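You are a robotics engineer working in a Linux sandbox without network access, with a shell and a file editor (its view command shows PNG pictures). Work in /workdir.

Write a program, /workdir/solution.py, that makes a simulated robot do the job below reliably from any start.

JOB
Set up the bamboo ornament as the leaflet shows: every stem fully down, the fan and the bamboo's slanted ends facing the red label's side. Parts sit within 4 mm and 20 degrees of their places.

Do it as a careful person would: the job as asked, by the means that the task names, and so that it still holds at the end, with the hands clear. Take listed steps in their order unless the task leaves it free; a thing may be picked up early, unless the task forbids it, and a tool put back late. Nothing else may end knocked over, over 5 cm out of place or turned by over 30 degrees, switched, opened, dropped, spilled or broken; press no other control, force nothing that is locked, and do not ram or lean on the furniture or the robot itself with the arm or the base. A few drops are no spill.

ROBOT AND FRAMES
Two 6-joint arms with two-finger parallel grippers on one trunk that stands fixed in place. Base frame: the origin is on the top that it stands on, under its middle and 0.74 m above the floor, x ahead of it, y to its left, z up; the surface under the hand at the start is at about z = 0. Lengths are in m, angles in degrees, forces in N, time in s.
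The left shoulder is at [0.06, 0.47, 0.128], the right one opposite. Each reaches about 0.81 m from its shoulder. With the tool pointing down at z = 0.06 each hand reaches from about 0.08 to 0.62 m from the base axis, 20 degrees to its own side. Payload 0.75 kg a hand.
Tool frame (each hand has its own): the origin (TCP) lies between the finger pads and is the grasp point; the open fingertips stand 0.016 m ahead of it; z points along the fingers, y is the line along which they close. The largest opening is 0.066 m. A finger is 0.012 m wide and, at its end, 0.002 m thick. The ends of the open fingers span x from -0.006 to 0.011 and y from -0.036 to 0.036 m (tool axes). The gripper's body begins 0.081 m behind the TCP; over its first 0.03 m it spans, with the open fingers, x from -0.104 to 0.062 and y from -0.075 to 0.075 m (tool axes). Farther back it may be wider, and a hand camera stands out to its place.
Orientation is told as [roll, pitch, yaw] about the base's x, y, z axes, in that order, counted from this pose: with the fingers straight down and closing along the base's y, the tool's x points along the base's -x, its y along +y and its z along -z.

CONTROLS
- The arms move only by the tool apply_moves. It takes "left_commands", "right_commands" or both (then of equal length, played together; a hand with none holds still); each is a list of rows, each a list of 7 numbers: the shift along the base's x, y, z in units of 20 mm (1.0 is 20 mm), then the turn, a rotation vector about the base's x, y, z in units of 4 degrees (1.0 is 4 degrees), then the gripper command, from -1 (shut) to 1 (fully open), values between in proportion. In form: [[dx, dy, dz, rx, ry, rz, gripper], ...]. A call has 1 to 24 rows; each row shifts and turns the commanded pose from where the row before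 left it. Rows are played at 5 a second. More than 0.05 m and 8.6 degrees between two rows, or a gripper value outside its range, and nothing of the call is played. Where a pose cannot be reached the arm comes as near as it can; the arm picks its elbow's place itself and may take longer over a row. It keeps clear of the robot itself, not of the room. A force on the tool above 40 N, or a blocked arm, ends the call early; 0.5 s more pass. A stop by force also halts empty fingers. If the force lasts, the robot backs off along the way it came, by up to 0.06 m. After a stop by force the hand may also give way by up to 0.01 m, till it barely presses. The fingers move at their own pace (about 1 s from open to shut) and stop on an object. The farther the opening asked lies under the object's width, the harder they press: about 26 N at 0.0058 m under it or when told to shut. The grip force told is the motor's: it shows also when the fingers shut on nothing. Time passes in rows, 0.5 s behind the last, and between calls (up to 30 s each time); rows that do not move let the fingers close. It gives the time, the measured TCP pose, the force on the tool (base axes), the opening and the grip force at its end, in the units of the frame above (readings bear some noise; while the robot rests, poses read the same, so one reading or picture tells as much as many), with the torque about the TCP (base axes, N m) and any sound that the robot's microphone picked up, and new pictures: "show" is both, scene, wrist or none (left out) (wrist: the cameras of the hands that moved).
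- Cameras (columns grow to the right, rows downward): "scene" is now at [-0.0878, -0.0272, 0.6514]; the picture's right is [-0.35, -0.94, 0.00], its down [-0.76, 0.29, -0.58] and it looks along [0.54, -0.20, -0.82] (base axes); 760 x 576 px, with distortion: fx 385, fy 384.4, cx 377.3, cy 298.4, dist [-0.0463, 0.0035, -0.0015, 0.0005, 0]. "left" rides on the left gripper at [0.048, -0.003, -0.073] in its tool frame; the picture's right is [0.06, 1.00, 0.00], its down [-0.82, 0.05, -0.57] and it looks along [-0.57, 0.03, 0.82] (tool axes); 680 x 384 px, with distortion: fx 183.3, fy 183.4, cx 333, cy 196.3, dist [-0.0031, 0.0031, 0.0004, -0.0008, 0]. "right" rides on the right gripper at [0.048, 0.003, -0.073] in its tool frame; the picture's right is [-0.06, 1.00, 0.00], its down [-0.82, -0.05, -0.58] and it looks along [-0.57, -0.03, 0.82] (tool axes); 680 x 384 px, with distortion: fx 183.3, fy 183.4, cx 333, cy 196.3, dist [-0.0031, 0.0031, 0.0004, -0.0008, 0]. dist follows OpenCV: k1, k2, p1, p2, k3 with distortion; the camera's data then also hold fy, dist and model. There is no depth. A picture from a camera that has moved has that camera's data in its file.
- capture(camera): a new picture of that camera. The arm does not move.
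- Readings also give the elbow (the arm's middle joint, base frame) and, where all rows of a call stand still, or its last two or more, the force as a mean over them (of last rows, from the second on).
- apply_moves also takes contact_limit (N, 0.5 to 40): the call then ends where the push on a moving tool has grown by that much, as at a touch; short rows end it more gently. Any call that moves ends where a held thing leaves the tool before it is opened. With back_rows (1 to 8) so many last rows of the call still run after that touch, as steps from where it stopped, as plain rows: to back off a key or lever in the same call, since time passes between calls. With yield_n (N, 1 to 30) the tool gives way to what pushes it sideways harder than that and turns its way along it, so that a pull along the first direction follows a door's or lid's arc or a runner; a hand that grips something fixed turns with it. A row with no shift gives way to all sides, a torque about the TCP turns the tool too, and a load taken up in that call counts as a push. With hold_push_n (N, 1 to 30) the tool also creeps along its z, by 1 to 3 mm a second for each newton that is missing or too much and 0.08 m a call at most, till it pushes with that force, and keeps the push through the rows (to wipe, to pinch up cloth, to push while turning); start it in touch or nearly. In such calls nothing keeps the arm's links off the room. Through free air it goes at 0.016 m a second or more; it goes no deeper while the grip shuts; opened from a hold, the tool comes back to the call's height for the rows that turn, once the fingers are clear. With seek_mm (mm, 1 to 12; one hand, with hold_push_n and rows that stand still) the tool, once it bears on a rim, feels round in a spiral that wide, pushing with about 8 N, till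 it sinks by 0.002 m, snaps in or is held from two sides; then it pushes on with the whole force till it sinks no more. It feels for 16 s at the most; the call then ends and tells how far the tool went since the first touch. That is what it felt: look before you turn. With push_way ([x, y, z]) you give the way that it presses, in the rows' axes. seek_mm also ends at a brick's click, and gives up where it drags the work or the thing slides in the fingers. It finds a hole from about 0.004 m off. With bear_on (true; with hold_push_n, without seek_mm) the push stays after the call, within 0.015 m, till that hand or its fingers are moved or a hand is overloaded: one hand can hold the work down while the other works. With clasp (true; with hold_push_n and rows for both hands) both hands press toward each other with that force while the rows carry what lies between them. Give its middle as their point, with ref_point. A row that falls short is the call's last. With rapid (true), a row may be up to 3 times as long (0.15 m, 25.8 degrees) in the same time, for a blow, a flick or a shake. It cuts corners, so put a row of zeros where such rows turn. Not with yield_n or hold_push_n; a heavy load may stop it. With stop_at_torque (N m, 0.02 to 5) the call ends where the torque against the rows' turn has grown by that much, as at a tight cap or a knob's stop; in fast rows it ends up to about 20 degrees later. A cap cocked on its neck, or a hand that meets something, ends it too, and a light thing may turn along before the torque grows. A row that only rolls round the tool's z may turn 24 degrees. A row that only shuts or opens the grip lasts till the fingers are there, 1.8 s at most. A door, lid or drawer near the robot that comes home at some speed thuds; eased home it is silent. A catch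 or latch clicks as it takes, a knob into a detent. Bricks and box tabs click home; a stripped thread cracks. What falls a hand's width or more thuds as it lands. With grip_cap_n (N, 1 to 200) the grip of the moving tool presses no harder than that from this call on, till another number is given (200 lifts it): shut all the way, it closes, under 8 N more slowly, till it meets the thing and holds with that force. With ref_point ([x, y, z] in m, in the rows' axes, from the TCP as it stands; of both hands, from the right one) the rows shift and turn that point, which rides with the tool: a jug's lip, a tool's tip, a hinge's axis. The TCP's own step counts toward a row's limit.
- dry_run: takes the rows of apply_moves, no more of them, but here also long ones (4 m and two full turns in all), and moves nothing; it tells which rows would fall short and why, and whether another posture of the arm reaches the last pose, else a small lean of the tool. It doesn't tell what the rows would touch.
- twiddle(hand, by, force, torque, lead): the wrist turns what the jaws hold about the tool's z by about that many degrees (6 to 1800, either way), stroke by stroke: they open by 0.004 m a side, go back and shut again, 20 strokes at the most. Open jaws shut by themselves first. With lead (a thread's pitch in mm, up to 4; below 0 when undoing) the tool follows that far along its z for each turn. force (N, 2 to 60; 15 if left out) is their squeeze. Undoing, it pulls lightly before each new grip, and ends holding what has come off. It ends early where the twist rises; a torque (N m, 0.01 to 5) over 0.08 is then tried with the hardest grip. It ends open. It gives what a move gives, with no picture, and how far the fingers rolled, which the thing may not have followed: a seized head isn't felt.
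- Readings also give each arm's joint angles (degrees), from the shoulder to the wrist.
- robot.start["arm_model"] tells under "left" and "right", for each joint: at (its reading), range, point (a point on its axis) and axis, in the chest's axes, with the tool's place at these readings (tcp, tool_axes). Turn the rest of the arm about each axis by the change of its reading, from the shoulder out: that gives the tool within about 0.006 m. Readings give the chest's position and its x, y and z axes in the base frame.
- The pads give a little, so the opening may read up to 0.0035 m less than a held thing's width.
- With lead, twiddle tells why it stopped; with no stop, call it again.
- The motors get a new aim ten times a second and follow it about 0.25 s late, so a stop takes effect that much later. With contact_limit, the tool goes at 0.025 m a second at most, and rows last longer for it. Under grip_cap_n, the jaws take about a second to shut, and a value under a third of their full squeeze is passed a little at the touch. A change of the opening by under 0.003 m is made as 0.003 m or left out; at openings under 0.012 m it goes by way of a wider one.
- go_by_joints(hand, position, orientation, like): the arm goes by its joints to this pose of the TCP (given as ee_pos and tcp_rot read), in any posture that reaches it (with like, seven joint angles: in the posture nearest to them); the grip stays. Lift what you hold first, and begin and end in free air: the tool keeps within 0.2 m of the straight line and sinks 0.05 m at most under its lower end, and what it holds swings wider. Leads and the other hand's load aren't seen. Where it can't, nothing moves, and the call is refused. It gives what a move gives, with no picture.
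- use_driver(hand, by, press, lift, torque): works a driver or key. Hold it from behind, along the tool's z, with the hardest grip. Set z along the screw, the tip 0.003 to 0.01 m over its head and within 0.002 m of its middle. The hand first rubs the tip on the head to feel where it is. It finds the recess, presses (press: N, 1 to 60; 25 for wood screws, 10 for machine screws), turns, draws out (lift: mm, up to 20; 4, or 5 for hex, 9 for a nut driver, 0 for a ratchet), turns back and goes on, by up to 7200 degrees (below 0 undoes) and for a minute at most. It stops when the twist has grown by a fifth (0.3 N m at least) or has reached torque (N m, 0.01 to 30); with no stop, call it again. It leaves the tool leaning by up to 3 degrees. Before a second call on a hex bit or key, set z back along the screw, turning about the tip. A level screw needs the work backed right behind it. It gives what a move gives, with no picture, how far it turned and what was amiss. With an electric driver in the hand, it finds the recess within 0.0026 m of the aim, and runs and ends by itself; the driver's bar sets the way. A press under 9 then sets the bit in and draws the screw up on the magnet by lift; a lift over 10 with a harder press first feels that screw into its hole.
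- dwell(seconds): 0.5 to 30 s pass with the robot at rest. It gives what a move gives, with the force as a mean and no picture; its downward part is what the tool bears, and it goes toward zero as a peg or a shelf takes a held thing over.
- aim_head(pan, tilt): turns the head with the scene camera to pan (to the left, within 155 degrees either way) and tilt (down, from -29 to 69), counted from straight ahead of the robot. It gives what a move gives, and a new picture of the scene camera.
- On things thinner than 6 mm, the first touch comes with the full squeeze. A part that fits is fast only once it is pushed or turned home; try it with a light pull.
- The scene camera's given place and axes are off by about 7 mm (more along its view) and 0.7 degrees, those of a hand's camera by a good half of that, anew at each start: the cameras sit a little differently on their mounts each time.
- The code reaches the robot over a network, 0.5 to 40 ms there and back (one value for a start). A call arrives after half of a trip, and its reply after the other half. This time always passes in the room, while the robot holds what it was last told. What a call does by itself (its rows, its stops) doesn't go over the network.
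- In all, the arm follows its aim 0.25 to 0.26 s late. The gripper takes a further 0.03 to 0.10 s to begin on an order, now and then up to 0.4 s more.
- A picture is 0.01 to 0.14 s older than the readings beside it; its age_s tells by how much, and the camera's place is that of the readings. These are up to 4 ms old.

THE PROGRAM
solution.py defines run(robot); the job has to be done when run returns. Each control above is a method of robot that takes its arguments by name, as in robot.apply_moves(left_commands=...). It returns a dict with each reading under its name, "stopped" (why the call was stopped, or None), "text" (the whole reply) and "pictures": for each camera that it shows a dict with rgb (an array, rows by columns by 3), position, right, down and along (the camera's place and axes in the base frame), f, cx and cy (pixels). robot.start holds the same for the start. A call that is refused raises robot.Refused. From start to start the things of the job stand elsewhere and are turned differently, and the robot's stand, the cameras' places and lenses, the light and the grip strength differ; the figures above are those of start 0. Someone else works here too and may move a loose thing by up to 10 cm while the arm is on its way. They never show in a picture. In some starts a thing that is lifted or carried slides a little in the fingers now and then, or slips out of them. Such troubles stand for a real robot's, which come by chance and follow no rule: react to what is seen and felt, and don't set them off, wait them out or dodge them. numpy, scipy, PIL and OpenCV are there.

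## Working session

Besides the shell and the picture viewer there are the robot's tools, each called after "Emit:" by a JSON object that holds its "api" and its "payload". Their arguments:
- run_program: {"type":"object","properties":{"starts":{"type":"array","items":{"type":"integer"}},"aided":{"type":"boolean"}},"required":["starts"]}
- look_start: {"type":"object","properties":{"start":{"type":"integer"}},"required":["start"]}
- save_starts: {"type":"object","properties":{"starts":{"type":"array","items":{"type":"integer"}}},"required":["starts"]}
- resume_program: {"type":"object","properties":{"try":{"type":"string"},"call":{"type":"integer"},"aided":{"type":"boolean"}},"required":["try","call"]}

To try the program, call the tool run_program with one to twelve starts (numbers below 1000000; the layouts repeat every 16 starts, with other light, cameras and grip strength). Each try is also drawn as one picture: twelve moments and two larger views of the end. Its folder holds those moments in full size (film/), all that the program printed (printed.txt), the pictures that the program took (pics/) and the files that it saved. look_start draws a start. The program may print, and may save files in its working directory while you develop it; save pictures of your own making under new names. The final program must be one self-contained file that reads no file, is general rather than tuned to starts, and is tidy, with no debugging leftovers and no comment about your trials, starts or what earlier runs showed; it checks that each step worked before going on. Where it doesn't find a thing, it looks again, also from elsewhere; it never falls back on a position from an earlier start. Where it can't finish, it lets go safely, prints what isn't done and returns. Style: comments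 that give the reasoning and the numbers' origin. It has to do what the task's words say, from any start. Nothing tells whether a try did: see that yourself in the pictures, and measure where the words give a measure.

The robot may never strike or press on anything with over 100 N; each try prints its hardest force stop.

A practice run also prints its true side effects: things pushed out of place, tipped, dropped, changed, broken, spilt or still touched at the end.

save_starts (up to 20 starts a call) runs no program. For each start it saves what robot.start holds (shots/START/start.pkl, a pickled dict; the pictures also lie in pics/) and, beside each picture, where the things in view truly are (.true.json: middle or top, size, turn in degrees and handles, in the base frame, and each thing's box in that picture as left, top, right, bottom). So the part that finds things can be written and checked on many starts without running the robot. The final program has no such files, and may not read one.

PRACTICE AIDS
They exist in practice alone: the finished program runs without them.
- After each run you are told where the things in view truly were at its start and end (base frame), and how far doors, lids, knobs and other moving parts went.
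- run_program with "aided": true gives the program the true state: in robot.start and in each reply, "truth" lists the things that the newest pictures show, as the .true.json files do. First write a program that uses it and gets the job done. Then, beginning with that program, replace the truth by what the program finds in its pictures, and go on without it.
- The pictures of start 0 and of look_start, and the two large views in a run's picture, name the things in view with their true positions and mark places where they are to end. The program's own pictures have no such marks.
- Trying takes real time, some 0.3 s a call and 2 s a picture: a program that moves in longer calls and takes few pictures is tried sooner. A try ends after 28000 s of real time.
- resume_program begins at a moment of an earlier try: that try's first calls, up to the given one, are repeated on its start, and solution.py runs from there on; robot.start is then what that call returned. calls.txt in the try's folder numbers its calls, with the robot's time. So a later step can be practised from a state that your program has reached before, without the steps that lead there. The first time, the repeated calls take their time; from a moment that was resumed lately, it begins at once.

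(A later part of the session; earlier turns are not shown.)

```bash
cd /workdir && cat src/g_find.py | sed -n 1,330p
```

```text
# ---------------------------------------------------------------- finding things by their colours

def bits_at(view, frames, points):
    """The view's colour bits (poses, points) where it shows these points of a thing."""
    seen_from = (inverse(view.camera) @ frames).astype(np.float32)
    x, y, z = (seen_from[:, i, :3] @ points.T + seen_from[:, i, 3:] for i in range(3))
    z = np.maximum(z, np.float32(1e-3))
    (fx, fy), (cx, cy), (width, height) = (
        v.tolist() for v in (view.lens.focal, view.lens.centre + 0.5, view.lens.size))
    return view.bits.ravel()[np.clip(y / z * fy + cy, 0, height - 1).astype(np.int32) * width
                             + np.clip(x / z * fx + cx, 0, width - 1).astype(np.int32)]


def agreement(look, frames, views, shown=None):
    """How well the views' colours bear out a thing at each of these poses: near 1 if each of its
    sections is seen in its colours, 0 if nothing is known, below 0 if they speak against it.
    Near views count most. `shown` may tell for each view which patches nothing else hides."""
    count, points = len(look.points), np.vstack([look.points, look.around])
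    right, wrong = np.zeros((2, len(frames), count), np.float32)
    filled, empty = np.zeros((2, len(frames), len(look.around)), np.float32)
    for n, view in enumerate(views):
        bits = bits_at(view, frames, points)
        bits, around = bits[:, :count], bits[:, count:]
        eyes = carry(inverse(frames), view.eye[None])[:, 0].astype(np.float32)
        distance = norm(eyes - look.points.mean(0))[:, None]
        trust = np.minimum(1, 0.22 / distance) ** 2
        facing = np.maximum(eyes @ look.areas.T - (look.points * look.areas).sum(1), 0) * (trust / distance)
        if shown is not None:
            facing *= shown[n]
        hit = bits & look.good > 0
        right += facing * hit
        wrong += facing * ((bits > 0) & ~hit & (bits & look.idle == 0))
        filled += trust * (around & look.colour > 0)
        empty += trust * ((around > 0) & (around & look.colour == 0))
    shares = (look.sections[:, None] == np.unique(look.sections)).astype(np.float32)
    shares /= norm(look.areas) @ shares
    right, wrong = right @ shares, wrong @ shares
    score = ((right - wrong) / (right + wrong + 0.04)).mean(1)
    if len(look.around):
        # A point beside the thing may lie before or behind it in most views, but not in all.
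        score -= 0.7 * np.clip((filled - 2 * empty) / (filled + empty + 0.1), 0, 1).mean(1)
    return score


class Guess:
    """What is expected of a pose before looking: a frame, and by how much (one sigma) it may be
    shifted along and turned about the axes of a pivot."""

    def __init__(self, frame, pivot, millimetres, degrees):
        self.frame, self.pivot = frame, pivot
        self.spread = np.r_[np.broadcast_to(millimetres, 3) * MM, np.broadcast_to(degrees, 3) * DEG]

    def frames(self, steps):
        """The poses that lie so many sigmas off."""
        return trued(self.pivot @ twist(steps * self.spread) @ inverse(self.pivot) @ self.frame)


def level_guess(frame, millimetres, degrees):
    return Guess(frame, frame, (millimetres, millimetres, 0), (0, 0, degrees))


def evolve(score, crowd, vary, rounds=12, size=150):
    """The best of a crowd that is thinned out and varied again and again, ever less."""
    scores = score(crowd)
    for scale, kept in zip(np.geomspace(1, 0.06, rounds), np.geomspace(size / 5, 4, rounds)):
        best = np.argsort(-scores)[:int(kept)]
        young = vary(crowd[np.resize(best, size)], scale)
        crowd, scores = np.concatenate([crowd[best], young]), np.r_[scores[best], score(young)]
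    return crowd[scores.argmax()]


def search_near(look, guess, views, rng, solids):
    """The pose near a guess that the colours bear out best, as steps of that guess."""
    shown = [view.sees(carry(guess.frame, look.points), solids) for view in views]

    def score(steps):
        return agreement(look, guess.frames(steps), views, shown) - 0.004 * (steps ** 2).sum(1)

    def vary(steps, scale):
        return steps + scale * rng.normal(0, 0.8, steps.shape) * (rng.random(steps.shape) < 0.6)

    return evolve(score, rng.normal(0, 1, (400, 6)) * np.linspace(0, 1.3, 400)[:, None], vary)


def search_level(look, views, places, yaws, rng):
    """The best pose on the table for a thing at or near one of the places (x, y), and its score."""
    def score(poses):
        return agreement(look, level_pose(*poses.T), views)

    def vary(poses, scale):
        return poses + scale * rng.normal(0, [10 * MM, 10 * MM, 8 * DEG], poses.shape)

    best = evolve(score, np.c_[places, yaws], vary)
    return level_pose(*best), score(best[None])[0]


# The space over the table in which parts are looked for, a point every centimetre.
SPACE = (grid(np.arange(-40, 680, 10), np.arange(-660, 260, 10), np.r_[8:160:12]) * MM).astype(np.float32)


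def likely_places(colour, views, others):
    """Points of SPACE, 2 cm apart, that most views show in this colour, the likeliest first."""
    right, wrong, hits = np.zeros((3, len(SPACE)), np.float32)
    for view in views:
        # Widened, as a thin thing would fall between the points.
        wide = cv2.dilate(view.bits & colour, np.ones((5, 5), np.uint8)) | view.bits & OPEN
        wide[[0, -1]] = wide[:, [0, -1]] = 0
        bits = lookup(wide, view.pixels(SPACE))
        hit, trust = bits & colour > 0, np.minimum(1, 0.22 / norm(SPACE - view.eye)) ** 2
        right, wrong, hits = right + trust * hit, wrong + trust * (bits == OPEN), hits + hit
    support = (right - 0.6 * wrong) / (right + wrong + 0.6) * (hits > 1)
    best = np.argsort(-support)[:8000]
    points = SPACE[best[support[best] > 0.1]]
    points, places = points[gaps(points, 0.0, others) > 5 * MM], []
    while len(points) and len(places) < 400:
        places.append(points[0])
        points = points[norm(points - points[0]) > 18 * MM]
    return np.array(places).reshape(-1, 3)


def lowest(kind, frames):
    """The height in mm of a part's lowest point."""
    return carry(frames, np.vstack([piece.points[::3] for piece in kind.look.pieces]))[..., 2].min(-1) / MM


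def leeway(kind, frames, solids):
    """The gap in mm between some solids and a part's axis, leaving out what may be in a hole."""
    core = np.outer(np.linspace(36, kind.length - 10, 6), Z) * MM
    return gaps(carry(frames, core), 0.0, solids).min(-1) / MM


def search_part(kind, views, places, others, base, rng):
    """The likeliest poses of a part whose colour is at one of the places, and their scores."""
    def rest(frames):
        """How far each is over what it could rest on (a top, a hole's floor), in mm."""
        on_base = np.abs(carry(inverse(base), frames[:, :3, 3])[:, :2]).max(1) < BASE_HALF * MM
        upright = frames[:, 2, 2] > 0.94
        floor = np.where(on_base, np.where(upright, HOLE_FLOOR, RIM_TOP), upright * STAND_FLOOR / 2)
        return lowest(kind, frames) - floor

    def score(frames):
        # It may also lean on something, so being off the ground costs little close to other things.
        over, gap = rest(frames), leeway(kind, frames, others)
        adrift = np.maximum(np.minimum(over, np.clip(gap, 8, 25)), -over)
        return agreement(kind.look, frames, views) - 0.015 * np.maximum(adrift - 3, 0) - 0.05 * np.maximum(4 - gap, 0)

    def vary(frames, scale):
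        # About the heart or about the foot, as either may be known better than the other.
        pivots = along(Z, rng.choice([0, kind.heart], len(frames)) * MM)
        steps = rng.normal(0, [5 * MM] * 2 + [8 * MM] + [10 * DEG] * 2 + [50 * DEG], (len(frames), 6))
        return frames @ pivots @ twist(scale * steps * (rng.random(steps.shape) < 0.5)) @ inverse(pivots)

    # It stands, or else it lies on its side or leans on something. The kale can stand on its head.
    found = []
    for tilts, count in ((0,), 600), ((45, 80, 85, 90, 180 if kind is KALE else 90), 1200):
        hearts = places[(rng.random(count) ** 2 * len(places)).astype(int)] + rng.normal(0, 4 * MM, (count, 3))
        frames = (shift(hearts) @ turn(Z, rng.uniform(0, 2 * np.pi, count))
                  @ turn(X, rng.choice(tilts, count) * DEG)
                  @ turn(Z, rng.uniform(0, 2 * np.pi, count)) @ along(Z, -kind.heart * MM))
        frames[::2, 2, 3] -= rest(frames[::2]) * MM
        found.append(evolve(score, frames, vary, rounds=13))
    return found, score(np.array(found))


# ---------------------------------------------------------------- measuring things by their outlines

def outline(look, frame, view):
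    """Points on a thing's outlines in a view, with a row for each: its place in the thing's
    frame, the outward direction in the picture, and its piece's roughness, colours and tint."""
    seen_from = inverse(view.camera) @ frame
    eye, rows, polygons = inverse(seen_from)[:3, 3], [np.zeros((0, 11))], []
    for piece in look.pieces:
        points = carry(seen_from, piece.points)
        pixels, shown = view.lens.pixels(points), points[:, 2] > 8 * MM
        if piece.normals is not None:
            shown &= (unit(eye - piece.points) * piece.normals).sum(1) > 0.12
            second = np.flatnonzero(shown & np.roll(shown, -1))
            first = (second + 1) % len(points)
        else:
            first = np.flatnonzero(shown)
            if len(first) > 2:
                first = first[cv2.convexHull(pixels[first].astype(np.float32), returnPoints=False)[:, 0]]
            second = np.roll(first, -1)
        if len(first) < 3:
            continue
        sides = pixels[second] - pixels[first]
        outward = unit(sides)[:, ::-1] * [1, -1]
        # A point every 2.5 pixels, as the middle of the piece is seen; 90 points at the most.
        pixel = norm(points.mean(0)) / view.lens.focal[0]
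        ends = np.r_[0, np.cumsum(np.minimum(
            norm(sides), norm(piece.points[second] - piece.points[first]) / pixel))]
        count = int(np.clip(ends[-1] / 2.5, 4, 90))
        at = np.interp((np.arange(count) + 0.5) * ends[-1] / count, ends, np.arange(len(ends)))
        side, share = at.astype(int), at[:, None] % 1
        hull = len(polygons) if piece.normals is None else -1
        rows.append(np.c_[piece.points[first[side]] * (1 - share) + piece.points[second[side]] * share,
                          outward[side], piece.colours[first[side]] & piece.colours[second[side]],
                          np.tile([piece.rough, *piece.tint, hull], (count, 1))])
        if hull >= 0:
            polygons.append((pixels[first], outward, piece.rough / pixel))
    rows = np.vstack(rows)
    pixels = view.lens.pixels(carry(seen_from, rows[:, :3]))
    keep = lookup(view.bits, pixels) > 0
    for n, (corners, outward, rough) in enumerate(polygons):
        inside = (pixels @ outward.T - (corners * outward).sum(1)).max(1) < 0.5 + rough
        keep &= ~inside | (rows[:, 10] == n) | (rows[:, 10] < 0)
    rows = rows[keep]
    return rows[:, :3], rows[:, 3:5], rows[:, 6], rows[:, 5].astype(np.uint16), rows[:, 7:10]


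ACROSS = np.arange(-15, 15.1, 0.5)  # pixels across an outline at which its edge is looked for


def edge_profiles(view, line, outward, colours, tint):
    """Along the line through each point of an outline: how sharply the picture changes, and how
    much that looks like the edge of this thing. Its colours help but are not a must, since a
    glossy skin mirrors its surroundings where it is seen at a slant."""
    sideways = (0.7 * outward[:, None, ::-1] * [1, -1]).astype(np.float32)
    rgb = sum(cv2.remap(view.rgb, line + n * sideways, None, cv2.INTER_LINEAR).astype(np.float32)
              for n in (-1, 0, 1)) / 3
    bits = lookup(view.bits, line)
    step = np.roll(rgb, 2, 1) - np.roll(rgb, -2, 1)
    change = np.where(colours[:, None], norm(step), np.maximum((step * tint[:, None]).sum(2), 0))
    own = bits & colours[:, None] > 0
    inside = sum(np.roll(own, n, 1) * 1.0 for n in (2, 3, 5)) / 3
    outside = sum(np.roll(own, -n, 1) * 1.0 for n in (3, 4, 6)) / 3
    contrast = change / (40 + np.minimum(np.roll(rgb, 3, 1), np.roll(rgb, -3, 1)).mean(2))
    likeness = np.tanh(1.5 * contrast) * np.where(colours[:, None], (0.3 + 0.8 * inside) * (1 - 0.75 * outside), 1)
    likeness *= ((change >= np.roll(change, 1, 1)) & (change > np.roll(change, -1, 1))
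                 & (np.roll(bits, 2, 1) > 0) & (np.roll(bits, -2, 1) > 0) & (np.abs(ACROSS) < 12.5))
    return change, likeness


Fit = namedtuple("Fit", "frame steps count merit")
# Merit tells how well an outline lies on edges: over 0.6 for a true fit, mostly under 0.45 for a false one.
FOUND, FAINT = 0.5, 0.27


class Fitter:
    """Fits a thing's outline to the edges in some views, near a guess. Solids may hide it.
    Edges that `known` things (look, frame) account for count for little: the rim of a hole is
    easily taken for the foot that hangs before it. Each view as a whole may be off by `wobble`."""

    Edges = namedtuple("Edges", "slopes magnify noise worth change likeness")

    def __init__(self, look, guess, views, solids, known=(), wobble=0.5 * MM):
        self.look, self.guess, self.views, self.solids, self.wobble = look, guess, views, solids, wobble
        self.explained = [view.edges_of(known) for view in views]

    def edges(self, steps):
        """A row for each outline point that shows at a pose. Its slopes tell how far it moves
        outward, in pixels, with each of the steps and with each view's wobble."""
        frames = self.guess.frames(steps + np.vstack([np.zeros(6), 0.01 * np.eye(6)]))
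        blocks = []
        for n, view in enumerate(self.views):
            traits = outline(self.look, frames[0], view)
            free = view.sees(carry(frames[0], traits[0]), self.solids) if len(traits[0]) else []
            if not np.any(free):
                continue
            points, outward, rough, colours, tint = (trait[free] for trait in traits)
            places = carry(frames, points)
            pixels = view.pixels(places)
            magnify = norm(view.pixels(places[0] + MM * unit(np.cross(
                places[0] - view.eye, outward[:, ::-1] * [1, -1] @ view.camera[:3, :2].T))) - pixels[0]) / MM
            slopes = np.zeros((len(points), 6 + 2 * len(self.views)))
            slopes[:, :6] = ((pixels[1:] - pixels[0]) * outward).sum(2).T / 0.01
            slopes[:, 6 + 2 * n:8 + 2 * n] = outward * self.wobble * magnify[:, None]
            line = (pixels[0][:, None] + outward[:, None] * ACROSS[:, None]).astype(np.float32)
            change, likeness = edge_profiles(view, line, outward, colours, tint)
            # Neighbouring points err alike, the more so on a ragged head: each counts for a share only.
            worth = np.where(rough < MM, 1 / 3, 1 / 12)
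            blocks.append((slopes, magnify, np.hypot(0.35, rough * magnify), worth, change,
                           likeness * (1 - 0.85 * lookup(self.explained[n], line))))
        return self.Edges(*map(np.concatenate, zip(*blocks))) if blocks else None

    @staticmethod
    def rewards(edges, width):
        """What each point gains by lying at each place on its line, if it may be off by `width`."""
        near = np.zeros(edges.likeness.shape)
        for n in range(-9, 10):
            near = np.maximum(near, np.roll(edges.likeness, n, 1) * np.exp(-0.5 * (n / 2 / width[:, None]) ** 2))
        return np.log1p(near / 0.25)

    def leap(self, steps, rng):
        """The best pose within the lines' reach, as far as the outline moves in proportion."""
        edges = self.edges(steps)
        if edges is None:
            return steps
        table = self.rewards(edges, np.hypot(edges.noise + 0.4, self.wobble * edges.magnify))
        slopes, starts = edges.slopes[:, :6], np.arange(len(table)) * len(ACROSS)

        def score(crowd):
            at = np.clip(2 * ((crowd - steps) @ slopes.T - ACROSS[0]) + 0.5, 0, len(ACROSS) - 1).astype(np.intp)
            return table.ravel()[starts + at] @ edges.worth - 0.5 * (crowd ** 2).sum(1)

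        def vary(crowd, scale):
            # By about as many pixels in every direction, unless the guess is narrower than that.
            spread = np.linalg.inv(np.eye(6) + slopes.T @ slopes / len(slopes) / (2.5 * scale) ** 2)
            return crowd + rng.normal(0, 1, crowd.shape) * rng.random((len(crowd), 1)) @ np.linalg.cholesky(spread).T

        return evolve(score, vary(np.tile(steps, (1500, 1)), 3), vary, size=300)

    def refine(self, steps=np.zeros(6), slack=1.2 * MM):
        """The fit nearest to a pose, which may be off by `slack`."""
        state = np.r_[steps, np.zeros(2 * len(self.views))]
        for reach in np.geomspace(slack, 0.3 * MM, 3):
            edges = self.edges(state[:6])
            if edges is None:
                return Fit(self.guess.frames(state[:6]), state[:6], 0, 0)
            rows, expected = np.arange(len(edges.noise)), edges.slopes[:, 6:] @ state[6:]
            width = np.hypot(edges.noise + 0.4, reach * edges.magnify)
            peak = (edges.likeness * np.exp(-0.5 * ((ACROSS - expected[:, None]) / width[:, None]) ** 2)).argmax(1)
            before, top, after = (edges.change[rows, np.clip(peak + n, 0, len(ACROSS) - 1)] for n in (-1, 0, 1))
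            found = ACROSS[peak] + 0.25 * np.clip((after - before) / (2 * top - before - after + 1e-6), -1, 1)
            slopes, offsets = edges.slopes / edges.noise[:, None], (found - expected) / edges.noise
            move, likeness = np.zeros(len(state)), edges.likeness[rows, peak]
            for tolerance in (width / edges.noise, (width / edges.noise + 1.5) / 2, 1.5):
                left = offsets - slopes @ move
                weight = edges.worth * np.minimum(1, 2 * likeness) / (1 + (left / tolerance) ** 2) ** 1.5
                normal = slopes.T * weight @ slopes + np.eye(len(state))
                move = np.linalg.solve(normal, slopes.T @ (weight * offsets) - state)
            state = state + move
        reward = np.log1p(likeness * np.exp(-0.5 * (left / 1.5) ** 2) / 0.25).mean()
        return Fit(self.guess.frames(state[:6]), state[:6], len(rows), reward - 0.006 * state @ state)

    def locate(self, rng, by_colour=False):
        """The best fit anywhere near the guess. A loose guess is first narrowed down by colour."""
        starts = [np.zeros(6)]
        if by_colour:
            starts.append(search_near(self.look, self.guess, self.views, rng, self.solids))
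```

```bash
cd /workdir && ls *.py | tr '\n' ' '; echo; cat t65.py; cat replay.py 2>/dev/null | head -80; sed -n 330,420p src/g_find.py
```

```text
an3.py an4.py an5.py cal1.py cal2.py cal3.py dv.py e1.py e10.py e11.py e2.py e3.py e4.py e4r.py e5.py e6.py e7.py e8.py e9.py fake.py final_v1.py geo.py grip1.py grips.py lib.py mont.py solution.py sub.py summ.py sv.py t1.py t10.py t100.py t101.py t102.py t103.py t104.py t105.py t106.py t107.py t108.py t109.py t11.py t110.py t111.py t112.py t113.py t12.py t13.py t14.py t15.py t16.py t17.py t18.py t19.py t2.py t20.py t21.py t22.py t23.py t24.py t25.py t26.py t27.py t3.py t30.py t31.py t32.py t33.py t34.py t35.py t36.py t37.py t38.py t39.py t4.py t40.py t41.py t42.py t43.py t44.py t45.py t46.py t47.py t48.py t49.py t5.py t50.py t51.py t52.py t53.py t54.py t55.py t56.py t57.py t58.py t59.py t6.py t60.py t61.py t62.py t63.py t64.py t65.py t66.py t67.py t68.py t69.py t7.py t70.py t71.py t72.py t73.py t8.py t80.py t81.py t82.py t83.py t84.py t85.py t86.py t87.py t88.py t89.py t9.py t90.py t91.py t92.py t93.py t94.py t95.py t96.py t97.py t98.py t99.py tip1.py tl.py undefined.py vis0.py 
from lib import *
r=sys.argv[1]; D,sc,arms,V=load2(r); ims=[];lab=[]
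for n in map(int,sys.argv[2:]):
    f,vs=fit_views(D,V,n); k=kind_of(f['name']); set_state(sc,max(vs,key=lambda v:v.n).state)
    me=min((p for p in sc.parts if p.kind is k),key=lambda p:norm(p.place[:3,3]-f['guess'][:3,3]) if p.place is not None else 9)
    for v in vs:
        ims.append(crop(v,k.look,[f['frame']],380,sc.things(me))); lab.append('fit%d v%d %s d%.2f'%(n,v.n,v.arm.side,norm(v.eye-f['frame'][:3,3])))
mont(ims,'v/a.png',4,1,lab)
            starts.append(search_near(self.look, self.guess, self.views, rng, self.solids))
        best = max((self.refine(self.leap(steps, rng)) for steps in starts), key=lambda fit: fit.merit)
        for _ in range(2):
            best = max(best, self.refine(self.leap(best.steps, rng)), key=lambda fit: fit.merit)
        return best


def part_guess(kind, frame, millimetres, degrees, turning):
    return Guess(frame, frame @ along(Z, kind.heart * MM), millimetres,
                 (degrees, degrees, turning if kind.faces else 0))


def best_views(views, points, count):
    """Those that have most of the points in the picture, and are nearest."""
    worth = np.array([view.covers(points).mean() / norm(view.eye - points.mean(0)) for view in views])
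    return [views[n] for n in np.argsort(-worth)[:count] if worth[n] > 0]


def axis_points(kind, frame):
    return carry(frame, along(Z, np.linspace(25, kind.length, 5) * MM)[:, :3, 3])


def rest_guess(kind, frame):
    """The pose at rest that a fit may have missed, or None. Few views leave a part's lean unsure,
    and a stem that is gripped askew jams in its hole; so a standing part is tried plumb. A lying
    stem that seems to reach into the table has been taken for its shadow, and is tried level."""
    axis, heart = frame[:3, 2], carry(frame, kind.heart * MM * Z[None])[0]
    if axis[2] > 0.9:
        floor = min((0, STAND_FLOOR, HOLE_FLOOR), key=lambda z: abs(z - frame[2, 3] / MM))
        plumb = level_pose(*heart[:2], heading(frame)) @ along(Z, floor * MM)
        return part_guess(kind, plumb, (3, 3, 2), 1, 15)
    if abs(axis[2]) < 0.2 and lowest(kind, frame) < -2:
        level = shift(heart) @ turn(unit(np.cross(Z, axis)), np.arcsin(axis[2])) @ shift(-heart) @ frame
        level = along(Z, -lowest(kind, level) * MM) @ level
        return Guess(level, shift((heart + level[:3, 3]) / 2), (6, 6, 1), (1, 1, 4))
    return None


def fit_standing(kind, frame, views, scene, others):
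    """Fits a part near a frame. A pose at rest is taken unless it fits clearly worse, and a fit
    that reaches into the table or into other things loses merit."""
    views = best_views(views, axis_points(kind, frame), 5)
    fit = Fitter(kind.look, part_guess(kind, frame, 5, 7, 30), views, others).locate(scene.rng, by_colour=True)
    guess = rest_guess(kind, fit.frame)
    if guess:
        rest = Fitter(kind.look, guess, views, others).locate(scene.rng, by_colour=fit.frame[2, 2] < 0.5)
        fit = rest if rest.merit > fit.merit - 0.17 else fit
    intrusion = max(-3 - lowest(kind, fit.frame), 0) + 3 * max(-leeway(kind, fit.frame, others), 0)
    return fit._replace(merit=fit.merit - 0.04 * intrusion)


def look_alikes(kind, frame):
    """The poses easily taken for this one: turned about its axis or, lying, end for end."""
    heart = along(Z, kind.heart * MM)
    rolls = np.arange(0, 360 / kind.faces, 90) if kind.faces else [0]
    return [frame @ heart @ turn(X, flip * DEG) @ turn(Z, roll * DEG) @ inverse(heart)
            for flip in ((0, 180) if frame[2, 2] < 0.5 else (0,)) for roll in rolls if flip or roll]


def find_part(kind, hint, views, scene):
    """Looks for a part at a hinted frame, if any, then anywhere among the things found so far. A
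    candidate found by colour has to be borne out by its outline. Gives the best Fit, or None."""
    others = scene.things()
    fits = [] if hint is None else [fit_standing(kind, hint, views, scene, others)]
    rest = [view.without(scene.standing()) for view in views]
    colours = (PURPLE, NEEDLES) if kind is KALE else (kind.colour,)  # on its head it is all green
    places = np.vstack([likely_places(colour, rest, others + FIXED) for colour in colours])
    for _ in range(4):
        if not len(places) or any(fit.merit > 0.8 * kind.plain and fit.count > 40 for fit in fits):
            break
        near = norm(places - places[0]) < 0.13
        frames, scores = search_part(kind, rest, places[near][:30], others + FIXED, scene.base, scene.rng)
        for frame, score in zip(frames, scores):
            if score > max(0, scores.max() - 0.15):
                fits.append(fit_standing(kind, frame, views, scene, others))
        places = places[~near]

    def best():
        return max((fit for fit in fits if fit.count > 40), key=lambda fit: fit.merit, default=None)

    if best() and (best().merit < kind.plain or best().frame[2, 2] < 0.5):
        fits += [fit_standing(kind, frame, views, scene, others) for frame in look_alikes(kind, best().frame)]
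    return best()


def find_block(look, views, middle, reach, scene, solids, hints=()):
    """Looks for the base or a stand within reach of a point, and at hinted frames. Gives a Fit."""
    rng = scene.rng
    by_colour, _ = search_level(look, views, middle[:2] + rng.uniform(-reach, reach, (2500, 2)),
                                rng.uniform(-np.pi, np.pi, 2500), rng)
    return max((Fitter(look, level_guess(frame, 5, 5), best_views(views, carry(frame, look.points[::5]), 5),
```

```bash
cd /workdir && cat src/e_view.py; sed -n 120,200p src/c_parts.py
```

```text
# ---------------------------------------------------------------- pictures

class Lens:
    """A hand camera, with its pictures' distortion taken out."""

    def __init__(self, picture):
        self.focal = np.array([picture["f"], picture.get("fy", picture["f"])])
        self.centre = np.array([picture["cx"], picture["cy"]])
        self.size = np.array(picture["rgb"].shape[1::-1])
        self.gains, self.gamma = np.ones(3), 1.0  # against its colour cast and its glare
        matrix = np.diag([*self.focal, 1.0])
        matrix[:2, 2] = self.centre
        self.maps = cv2.initUndistortRectifyMap(matrix, np.array(picture.get("dist", [0.0] * 5)),
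                                                None, matrix, tuple(self.size), cv2.CV_32FC1)

    def straightened(self, rgb):
        return cv2.remap(np.ascontiguousarray(rgb), *self.maps, cv2.INTER_CUBIC)

    def balanced(self, rgb):
        tones = 255 * np.minimum(np.outer(np.linspace(0, 1, 256), self.gains), 1) ** self.gamma
        return cv2.LUT(rgb, tones.round().astype(np.uint8)[None])

    def pixels(self, points):
        """Of points in camera axes; those behind the camera land far outside the picture."""
        return points[..., :2] / np.maximum(points[..., 2:], 1e-4) * self.focal + self.centre

    def rays(self, pixels):
        return np.concatenate([(pixels - self.centre) / self.focal, np.ones_like(pixels[..., :1])], -1)

    def open_area(self, camera, opening):
        """The pixels that the hand's own fingers do not cover, with 2 mm to spare."""
        area = np.ones(self.size[::-1], np.uint8)
        area[(self.maps[0] < 2) | (self.maps[0] > self.size[0] - 3)
             | (self.maps[1] < 2) | (self.maps[1] > self.size[1] - 3)] = 0
        for side in (-1, 1):
            corners = np.array([(x * MM, side * (opening / 2 + y * MM), (z + 2.5) * MM)
                                for z, x0, x1, thick in FINGER[:-1] for x in (x0 - 1, x1 + 1)
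                                for y in (-1.5, thick + 1.5)])
            finger = self.pixels(carry(inverse(camera), corners))
            # Its carriage, too near the lens to project, fills the picture's lower corner.
            border, root = (side > 0) * self.size[0], finger[finger[:, 1].argmax(), 0]
            carriage = [(border, 0.44 * self.size[1]), (border, self.size[1]), (root, self.size[1])]
            cv2.fillConvexPoly(area, cv2.convexHull(np.vstack([finger, carriage]).astype(np.int32)), 0)
        return area


def lookup(image, pixels):
    """The image's values at the nearest pixels; what lies outside gets those of its border."""
    columns = np.clip(pixels[..., 0] + 0.5, 0, image.shape[1] - 1).astype(np.intp)
    return image[np.clip(pixels[..., 1] + 0.5, 0, image.shape[0] - 1).astype(np.intp), columns]


def sight_margin(eyes, points, solids, balls=None):
    """The angle by which the line from each point (n, 3) to each eye (..., 3) misses everything.
    Below 0, the point is hidden."""
    toward = eyes[..., None, :] - points
    length = norm(toward)[..., None]
    steps = np.minimum(np.r_[4, 8, 13:60:7, 62:250:12] * MM, np.maximum(length - 25 * MM, 1 * MM))
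    probes = points[:, None] + steps[..., None] * (toward / length)[..., None, :]
    return (gaps(probes, 0.0, solids, balls) / steps).min(-1)


class View:
    """A picture of a hand camera, with the arm's reading at that time."""

    def __init__(self, arm, reply):
        self.arm, self.lens, self.reading = arm, arm.lens, arm.reading
        self.raw = self.lens.straightened(reply["pictures"][arm.side]["rgb"])
        self.opening, self.screen = arm.width, arm.other.screen()
        self.place()

    def place(self):
        """Works out the camera's pose and the colours, with its errors as they are known by now."""
        self.camera = self.arm.true_tool(*self.reading, self.arm.errors) @ self.arm.camera
        self.rgb = self.lens.balanced(self.raw)
        self.bits = (colour_bits(self.rgb) | OPEN) * self.lens.open_area(self.arm.camera, self.opening)

    @property
    def eye(self):
        return self.camera[:3, 3]

    def pixels(self, points):
        return self.lens.pixels((points - self.eye) @ self.camera[:3, :3])

    def covers(self, points):
        return lookup(self.bits, self.pixels(points)) > 0

    def sees(self, points, solids):
        return sight_margin(self.eye, points, solids, self.screen) > 0

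    def without(self, parts):
        """This view with these parts blanked out, so that their colours speak for nothing else."""
        rest = copy(self)
        rest.bits = self.bits.copy()
        for part in parts:
            for piece in part.kind.look.pieces:
                points = carry(inverse(self.camera) @ part.frame, piece.points)
                points = points[points[:, 2] > 20 * MM]
                if len(points) > 2:
                    hull = cv2.convexHull(self.lens.pixels(points).round().astype(np.int32))
                    spare = (2 * MM + 2 * piece.rough) * self.lens.focal[0] / points[:, 2].mean() + 1
                    cv2.fillConvexPoly(rest.bits, hull, 0)
                    cv2.polylines(rest.bits, [hull], True, 0, int(2 * spare))
        return rest

    def edges_of(self, things):
        """A picture that is 1 along the smooth outlines of these things (look, frame)."""
        image = np.zeros(self.bits.shape, np.uint8)
        for look, frame in things:
            for piece in look.pieces:
                points = carry(inverse(self.camera) @ frame, piece.points)
                if piece.rough < MM and points[:, 2].min() > 20 * MM:
                    hull = cv2.convexHull((8 * self.lens.pixels(points)).round().astype(np.int32))
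                    cv2.polylines(image, [hull], True, 1, 2, shift=3)
        return image

    def on_level(self, pixels, z):
        """Where the rays through these pixels meet a level plane."""
        rays = self.lens.rays(pixels) @ self.camera[:3, :3].T
        return self.eye + rays * (z - self.eye[2]) / np.minimum(rays[..., 2:], -1e-3)


# ---------------------------------------------------------------- the base's holes

def dark_spots(rgb):
    """The outlines (32 pixels each, to a fraction) of dark ellipses on a bright ground."""
    grey = rgb.astype(np.float32).mean(2)
    ground = cv2.morphologyEx(grey, cv2.MORPH_CLOSE, np.ones((51, 51), np.uint8))
    dark = ((grey < 0.62 * ground) & (ground > 110)).astype(np.uint8)
    angle = np.linspace(0, 2 * np.pi, 32, endpoint=False)
    circle, across = np.c_[np.cos(angle), np.sin(angle)], np.arange(-2, 3.01, 0.25)
    spots = []
    for contour in cv2.findContours(dark, cv2.RETR_LIST, cv2.CHAIN_APPROX_NONE)[0]:
        if len(contour) < 7:
            continue
        middle, sizes, slant = cv2.fitEllipse(contour)
        half = np.array(sizes) / 2
        if not (0.6 < half[0] and half[1] < min(45, half[0] / 0.3)
                and 0.8 < cv2.contourArea(contour) / (np.pi * half.prod()) < 1.15
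                and lookup(dark, np.array(middle))):
            continue
        axes = turn(Z, slant * DEG)[:2, :2]
        rim, outward = circle * half @ axes.T + middle, unit(circle / half @ axes.T)
        line = rim[:, None] + outward[:, None] * across[:, None]
        rise = np.diff(map_coordinates(grey, line[..., ::-1].transpose(2, 0, 1), order=1), axis=1)
        weight = np.maximum(rise, 0) ** 2 + 1e-9
        spots.append(rim + outward * (weight @ (across[1:] - 0.125) / weight.sum(1))[:, None])
    return spots


def find_holes(view):
    """Looks for the base's pattern of holes in one view. Gives the numbers of the holes found
    and the pixels of their middles, or None. The camera's pose may be some degrees off."""
    spots = []
    for outline in dark_spots(view.rgb):
        rim = view.on_level(outline, BASE_TOP * MM)[:, :2]
        if norm(rim - view.eye[:2]).max() < 0.7:
            fit = np.linalg.lstsq(np.c_[2 * rim, np.ones(len(rim))], (rim ** 2).sum(1), rcond=None)[0]
            radii = norm(rim - fit[:2])
            if 4 * MM < radii.mean() < 19 * MM and radii.std() < 0.17 * radii.mean():
                spots.append((*fit[:2], radii.mean()))
    if len(spots) < 5:
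        return None
    spots = np.array(spots)
    seen, model = spots[:, :2] @ [1, 1j], HOLES @ [1, 1j]
    alike = np.abs(np.log(spots[:, 2, None] / HOLE_RADII)) < 0.38
    # Any two spots taken for any two holes fix a turn, a scale and a shift; the best one wins.
    i, k = np.nonzero(alike)
    a, b = np.triu_indices(len(i), 1)
    usable = np.abs(model[k[a]] - model[k[b]]) > 50 * MM
    a, b = a[usable], b[usable]
    factor = (seen[i[a]] - seen[i[b]]) / (model[k[a]] - model[k[b]])
    usable = np.abs(np.abs(factor) - 1) < 0.25
    if not usable.any():
        return None
    a, factor = a[usable], factor[usable]
    guess = seen[i[a], None] + factor[:, None] * (model - model[k[a], None])
    apart = np.where(alike, np.abs(guess[:, None] - seen[:, None]), 1)
    best = apart[np.minimum(apart.min(1), 9 * MM).sum(1).argmin()]
    holes = np.flatnonzero(best.min(0) < 7 * MM)
    if len(holes) < 6:
        return None
    middles = spots[best.argmin(0)[holes], :2]
    return holes, view.pixels(np.c_[middles, np.full(len(holes), BASE_TOP * MM)])


def level_pose(x, y, yaw):
    return along(X, x) @ along(Y, y) @ turn(Z, yaw)


def laid_over(model, seen):
    """The (x, y, yaw) that brings some points (x, y) of a model nearest to where they are seen."""
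    model, seen = np.dot(model, [1, 1j]), np.dot(seen, [1, 1j])
    yaw = np.angle(np.vdot(model - model.mean(), seen - seen.mean()))
    middle = seen.mean() - np.exp(1j * yaw) * model.mean()
    return np.array([middle.real, middle.imag, yaw])


def calibrate(arms, sightings):
    """Fits both arms' errors and the base's place to views of its holes: [(view, holes, pixels)].
    Gives the base's pose and how badly each view fits (about 1 is usual)."""
    count = len(Arm.ERROR_SIZES)
    sizes = np.r_[Arm.ERROR_SIZES, Arm.ERROR_SIZES, 0.05, 0.05, 0.5]
    view, holes, pixels = sightings[-1]
    start = np.r_[arms[0].errors, arms[1].errors, laid_over(HOLES[holes], view.on_level(pixels, BASE_TOP * MM)[:, :2])]
    # Besides the pixels' own noise, each view may be off as a whole by what the model leaves out.
    whiteners = []
    for view, _, pixels in sightings:
        points = carry(inverse(view.camera), view.on_level(pixels, BASE_TOP * MM))
        nudges = twist(np.diag([0.4 * MM] * 3 + [0.12 * DEG] * 3))
        effects = (view.lens.pixels(carry(nudges, points)) - pixels).reshape(6, -1)
        spread = effects.T @ effects + 0.15 ** 2 * np.eye(pixels.size)
        whiteners.append(np.linalg.inv(np.linalg.cholesky(spread)))

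    def misfits(x):
        mouths = carry(level_pose(*x[-3:]), HOLE_MOUTHS)
        result = [None] * len(sightings)
        for arm, errors in zip(arms, (x[:count], x[count:-3])):
            own = [n for n, sighting in enumerate(sightings) if sighting[0].arm is arm]
            if own:
                joints, tools = map(np.array, zip(*(sightings[n][0].reading for n in own)))
                cameras = arm.true_tool(joints, tools, errors) @ arm.mount @ twist(errors[9:])
                for n, seen in zip(own, arm.lens.pixels(carry(inverse(cameras), mouths))):
                    _, holes, pixels = sightings[n]
                    result[n] = whiteners[n] @ (seen[holes] - pixels).ravel()
        return result

    def residuals(x):
        return np.concatenate(misfits(x) + [x[:-3] / sizes[:-3]])

    x = least_squares(residuals, start, x_scale=sizes, loss="soft_l1", f_scale=2, max_nfev=40).x
    arms[0].errors, arms[1].errors = x[:count], x[count:-3]
    return level_pose(*x[-3:]), np.array([np.sqrt(np.mean(m ** 2)) for m in misfits(x)])


def balance(lens, views):
    """Takes out a camera's colour cast by the grey table, which mostly shows with a brightness of
    130 to 185. Where it is brighter than that, all colours are washed out and have to be deepened."""
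    points = grid(np.arange(0.1, 0.42, 0.02), np.arange(-0.4, 0.1, 0.02), [0])
    rgb = np.vstack([lookup(view.raw, view.pixels(points))[view.covers(points)] for view in views])
    grey = rgb[(rgb.min(1) > 60) & (rgb.max(1) < 250)]
    if len(grey) > 50:
        lens.gains = TABLE_TINT / np.median(grey / grey[:, 1:2], 0)
        lens.gamma = np.interp(np.median(rgb), [185, 230], [1, 1.6])


        arc = np.linspace(-43, 43, 9) * DEG
        rim = np.c_[39 * np.sin(arc), 0 * arc, 50 + 39 * np.cos(arc)]
        for side in (-1, 1):
            points = np.c_[radius * np.sin(angle), 0 * angle + 2 * side, 50 + radius * np.cos(angle)]
            sun = np.hypot(points[:, 0], points[:, 2] - 76) < 7.3
            areas = np.outer(radius * 1.75, side * Y)
            self.look.add_patches(1, points[~sun], areas[~sun], GOLD, RED)
            self.look.add_patches(2, ring(4, 0, 5)[:, [0, 2, 1]] + [0, 2 * side, 76], 30 * side * Y, RED)
        self.look.add_patches(1, rim, 35 * (rim - 50 * Z) / 40, GOLD, WOOD)
        self.look.add_around(rim * 1.2 - 10 * Z, grid([-12, 12], [-12, 12], [76]), ring(18, 52, 4))
        plate = np.vstack([rim, [(-4, 0, 55.5), (4, 0, 55.5)]])
        self.look.add_piece(np.vstack([plate - 1.7 * Y, plate + 1.7 * Y]), 0.5, GOLD)

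    def solids(self, frame):
        thick = (-self.depth, self.depth)
        return [cylinder(frame, STEM, (0, self.neck)), Solid(frame, (-16, 16), thick, (self.neck, 90)),
                Solid(frame, (-self.head, self.head), thick, (68, 85))]

    def balls(self):
        return MM * np.array(self.stem_balls() + [(0, 0, 68, 9)]
                             + [(x, 0, 85 - x * x / 60, 6) for x in range(-22, 23, 11)])


SHORT, MIDDLE, TALL = Bamboo("short bamboo", 125), Bamboo("middle bamboo", 155), Bamboo("tall bamboo", 185)
PINE = Sprig("pine sprig", [(60, 4), (78, 12.5), (95, 14), (114, 13.5), (126, 6)], NEEDLES, 1.05)
BERRY = Sprig("berry sprig", [(61, 6), (68, 12.8), (90, 13), (103, 12.5), (115, 5)], RED, 1.15)
PLUM = Sprig("plum blossom sprig", [(62, 5), (69, 10.5), (95, 11), (116, 10.5), (124, 5)], PINK, 0.82)
KALE = Sprig("kale rosette", [(50, 14.5), (58, 20.7), (66, 21.5), (73, 15.5), (77, 8)], PURPLE, 1.2, NEEDLES, 1.2)
FAN = Fan("gold fan")
ORDER = [SHORT, MIDDLE, TALL, PINE, PINE, BERRY, PLUM, FAN, KALE]  # the leaflet's, and HOLES'


def block_look(half_x, half_y, height):
    """The outline of a wooden block and of its top."""
    look = Look(WOOD)
    look.add_around(grid([-half_x - 8, half_x + 8], np.linspace(-half_y, half_y, 5), [height]),
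                    grid(np.linspace(-half_x, half_x, 5), [-half_y - 8, half_y + 8], [height]))
    top = grid([-half_x, half_x], [-half_y, half_y], [height])[[0, 2, 3, 1]]
    look.add_piece(np.vstack([top, top * [1, 1, 0]]), 0.5, WOOD | PALE | BROWN | GOLD)
    look.add_piece(top, 0.25, WOOD | PALE, normals=Z)
    return look


def base_look():
    look = block_look(BASE_HALF, BASE_HALF, RIM_TOP)
    for quarter in range(4):
        side = turn(Z, quarter * 90 * DEG)
        wall = side @ shift(-BASE_HALF * Y) @ turn(X, 90 * DEG)
        look.add_flat_patches(0, side @ shift(RIM_TOP * Z), (-75, 68), (-74, -68), 14, WOOD, PART_COLOURS)
        look.add_flat_patches(1, side @ shift(BASE_TOP * Z), (-62, 62), (-66, -56), 20, PALE | WOOD, PART_COLOURS)
        look.add_flat_patches(2, wall, (-75, 75), (2, 14), 20, WOOD | GOLD | BROWN)
        look.add_flat_patches(3, wall, (-24, 24), (24, 44), 12, WOOD | GOLD | BROWN if quarter else RED)
    for mouth, radius in zip(HOLE_MOUTHS / MM, HOLE_RADII / MM):
        look.add_patches(4, mouth + ring(0.5 * radius, 0, 3), 50 * Z, DARK | BROWN | PART_COLOURS)
        look.add_piece(mouth + ring(radius, 0), 0.1, tint=DARKER, normals=Z)
    return look


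STAND_TOP, STAND_FLOOR = 28, 6


def stand_look(half_x, half_y):
    look = block_look(half_x, half_y, STAND_TOP)
    look.add_flat_patches(0, shift(STAND_TOP * Z), (-half_x, half_x), (-half_y, half_y), 11,
                          WOOD, PART_COLOURS | BROWN)
    return look


# The leaflet's frame lies in the middle of its lower edge, its face toward -y.
LEAFLET_HALF, LEAFLET_SLOPE, LEAFLET_LEAN = 210, 300, 28 * DEG


def leaflet_look():
    """Its three brown pictures, and the blank paper around them."""
    look, sheet = Look(), shift([-5, 0, 0]) @ turn(X, 90 * DEG - LEAFLET_LEAN)
    for x, y in ((92, 190), (20, 120)), ((-12, 55), (25, 55)), ((-188, -128), (168, 212)):
        look.add_flat_patches(0, sheet, x, y, 14, PRINT, PART_COLOURS)
    for x, y in (((-205, 205), (3, 14)), ((66, 84), (14, 125)), ((196, 208), (14, 280)),
                 ((-40, -22), (14, 135)), ((-208, -198), (14, 240)), ((-205, -120), (226, 238)),
                 ((-205, 205), (140, 148))):
        look.add_flat_patches(1, sheet, x, y, 16, PALE)
```

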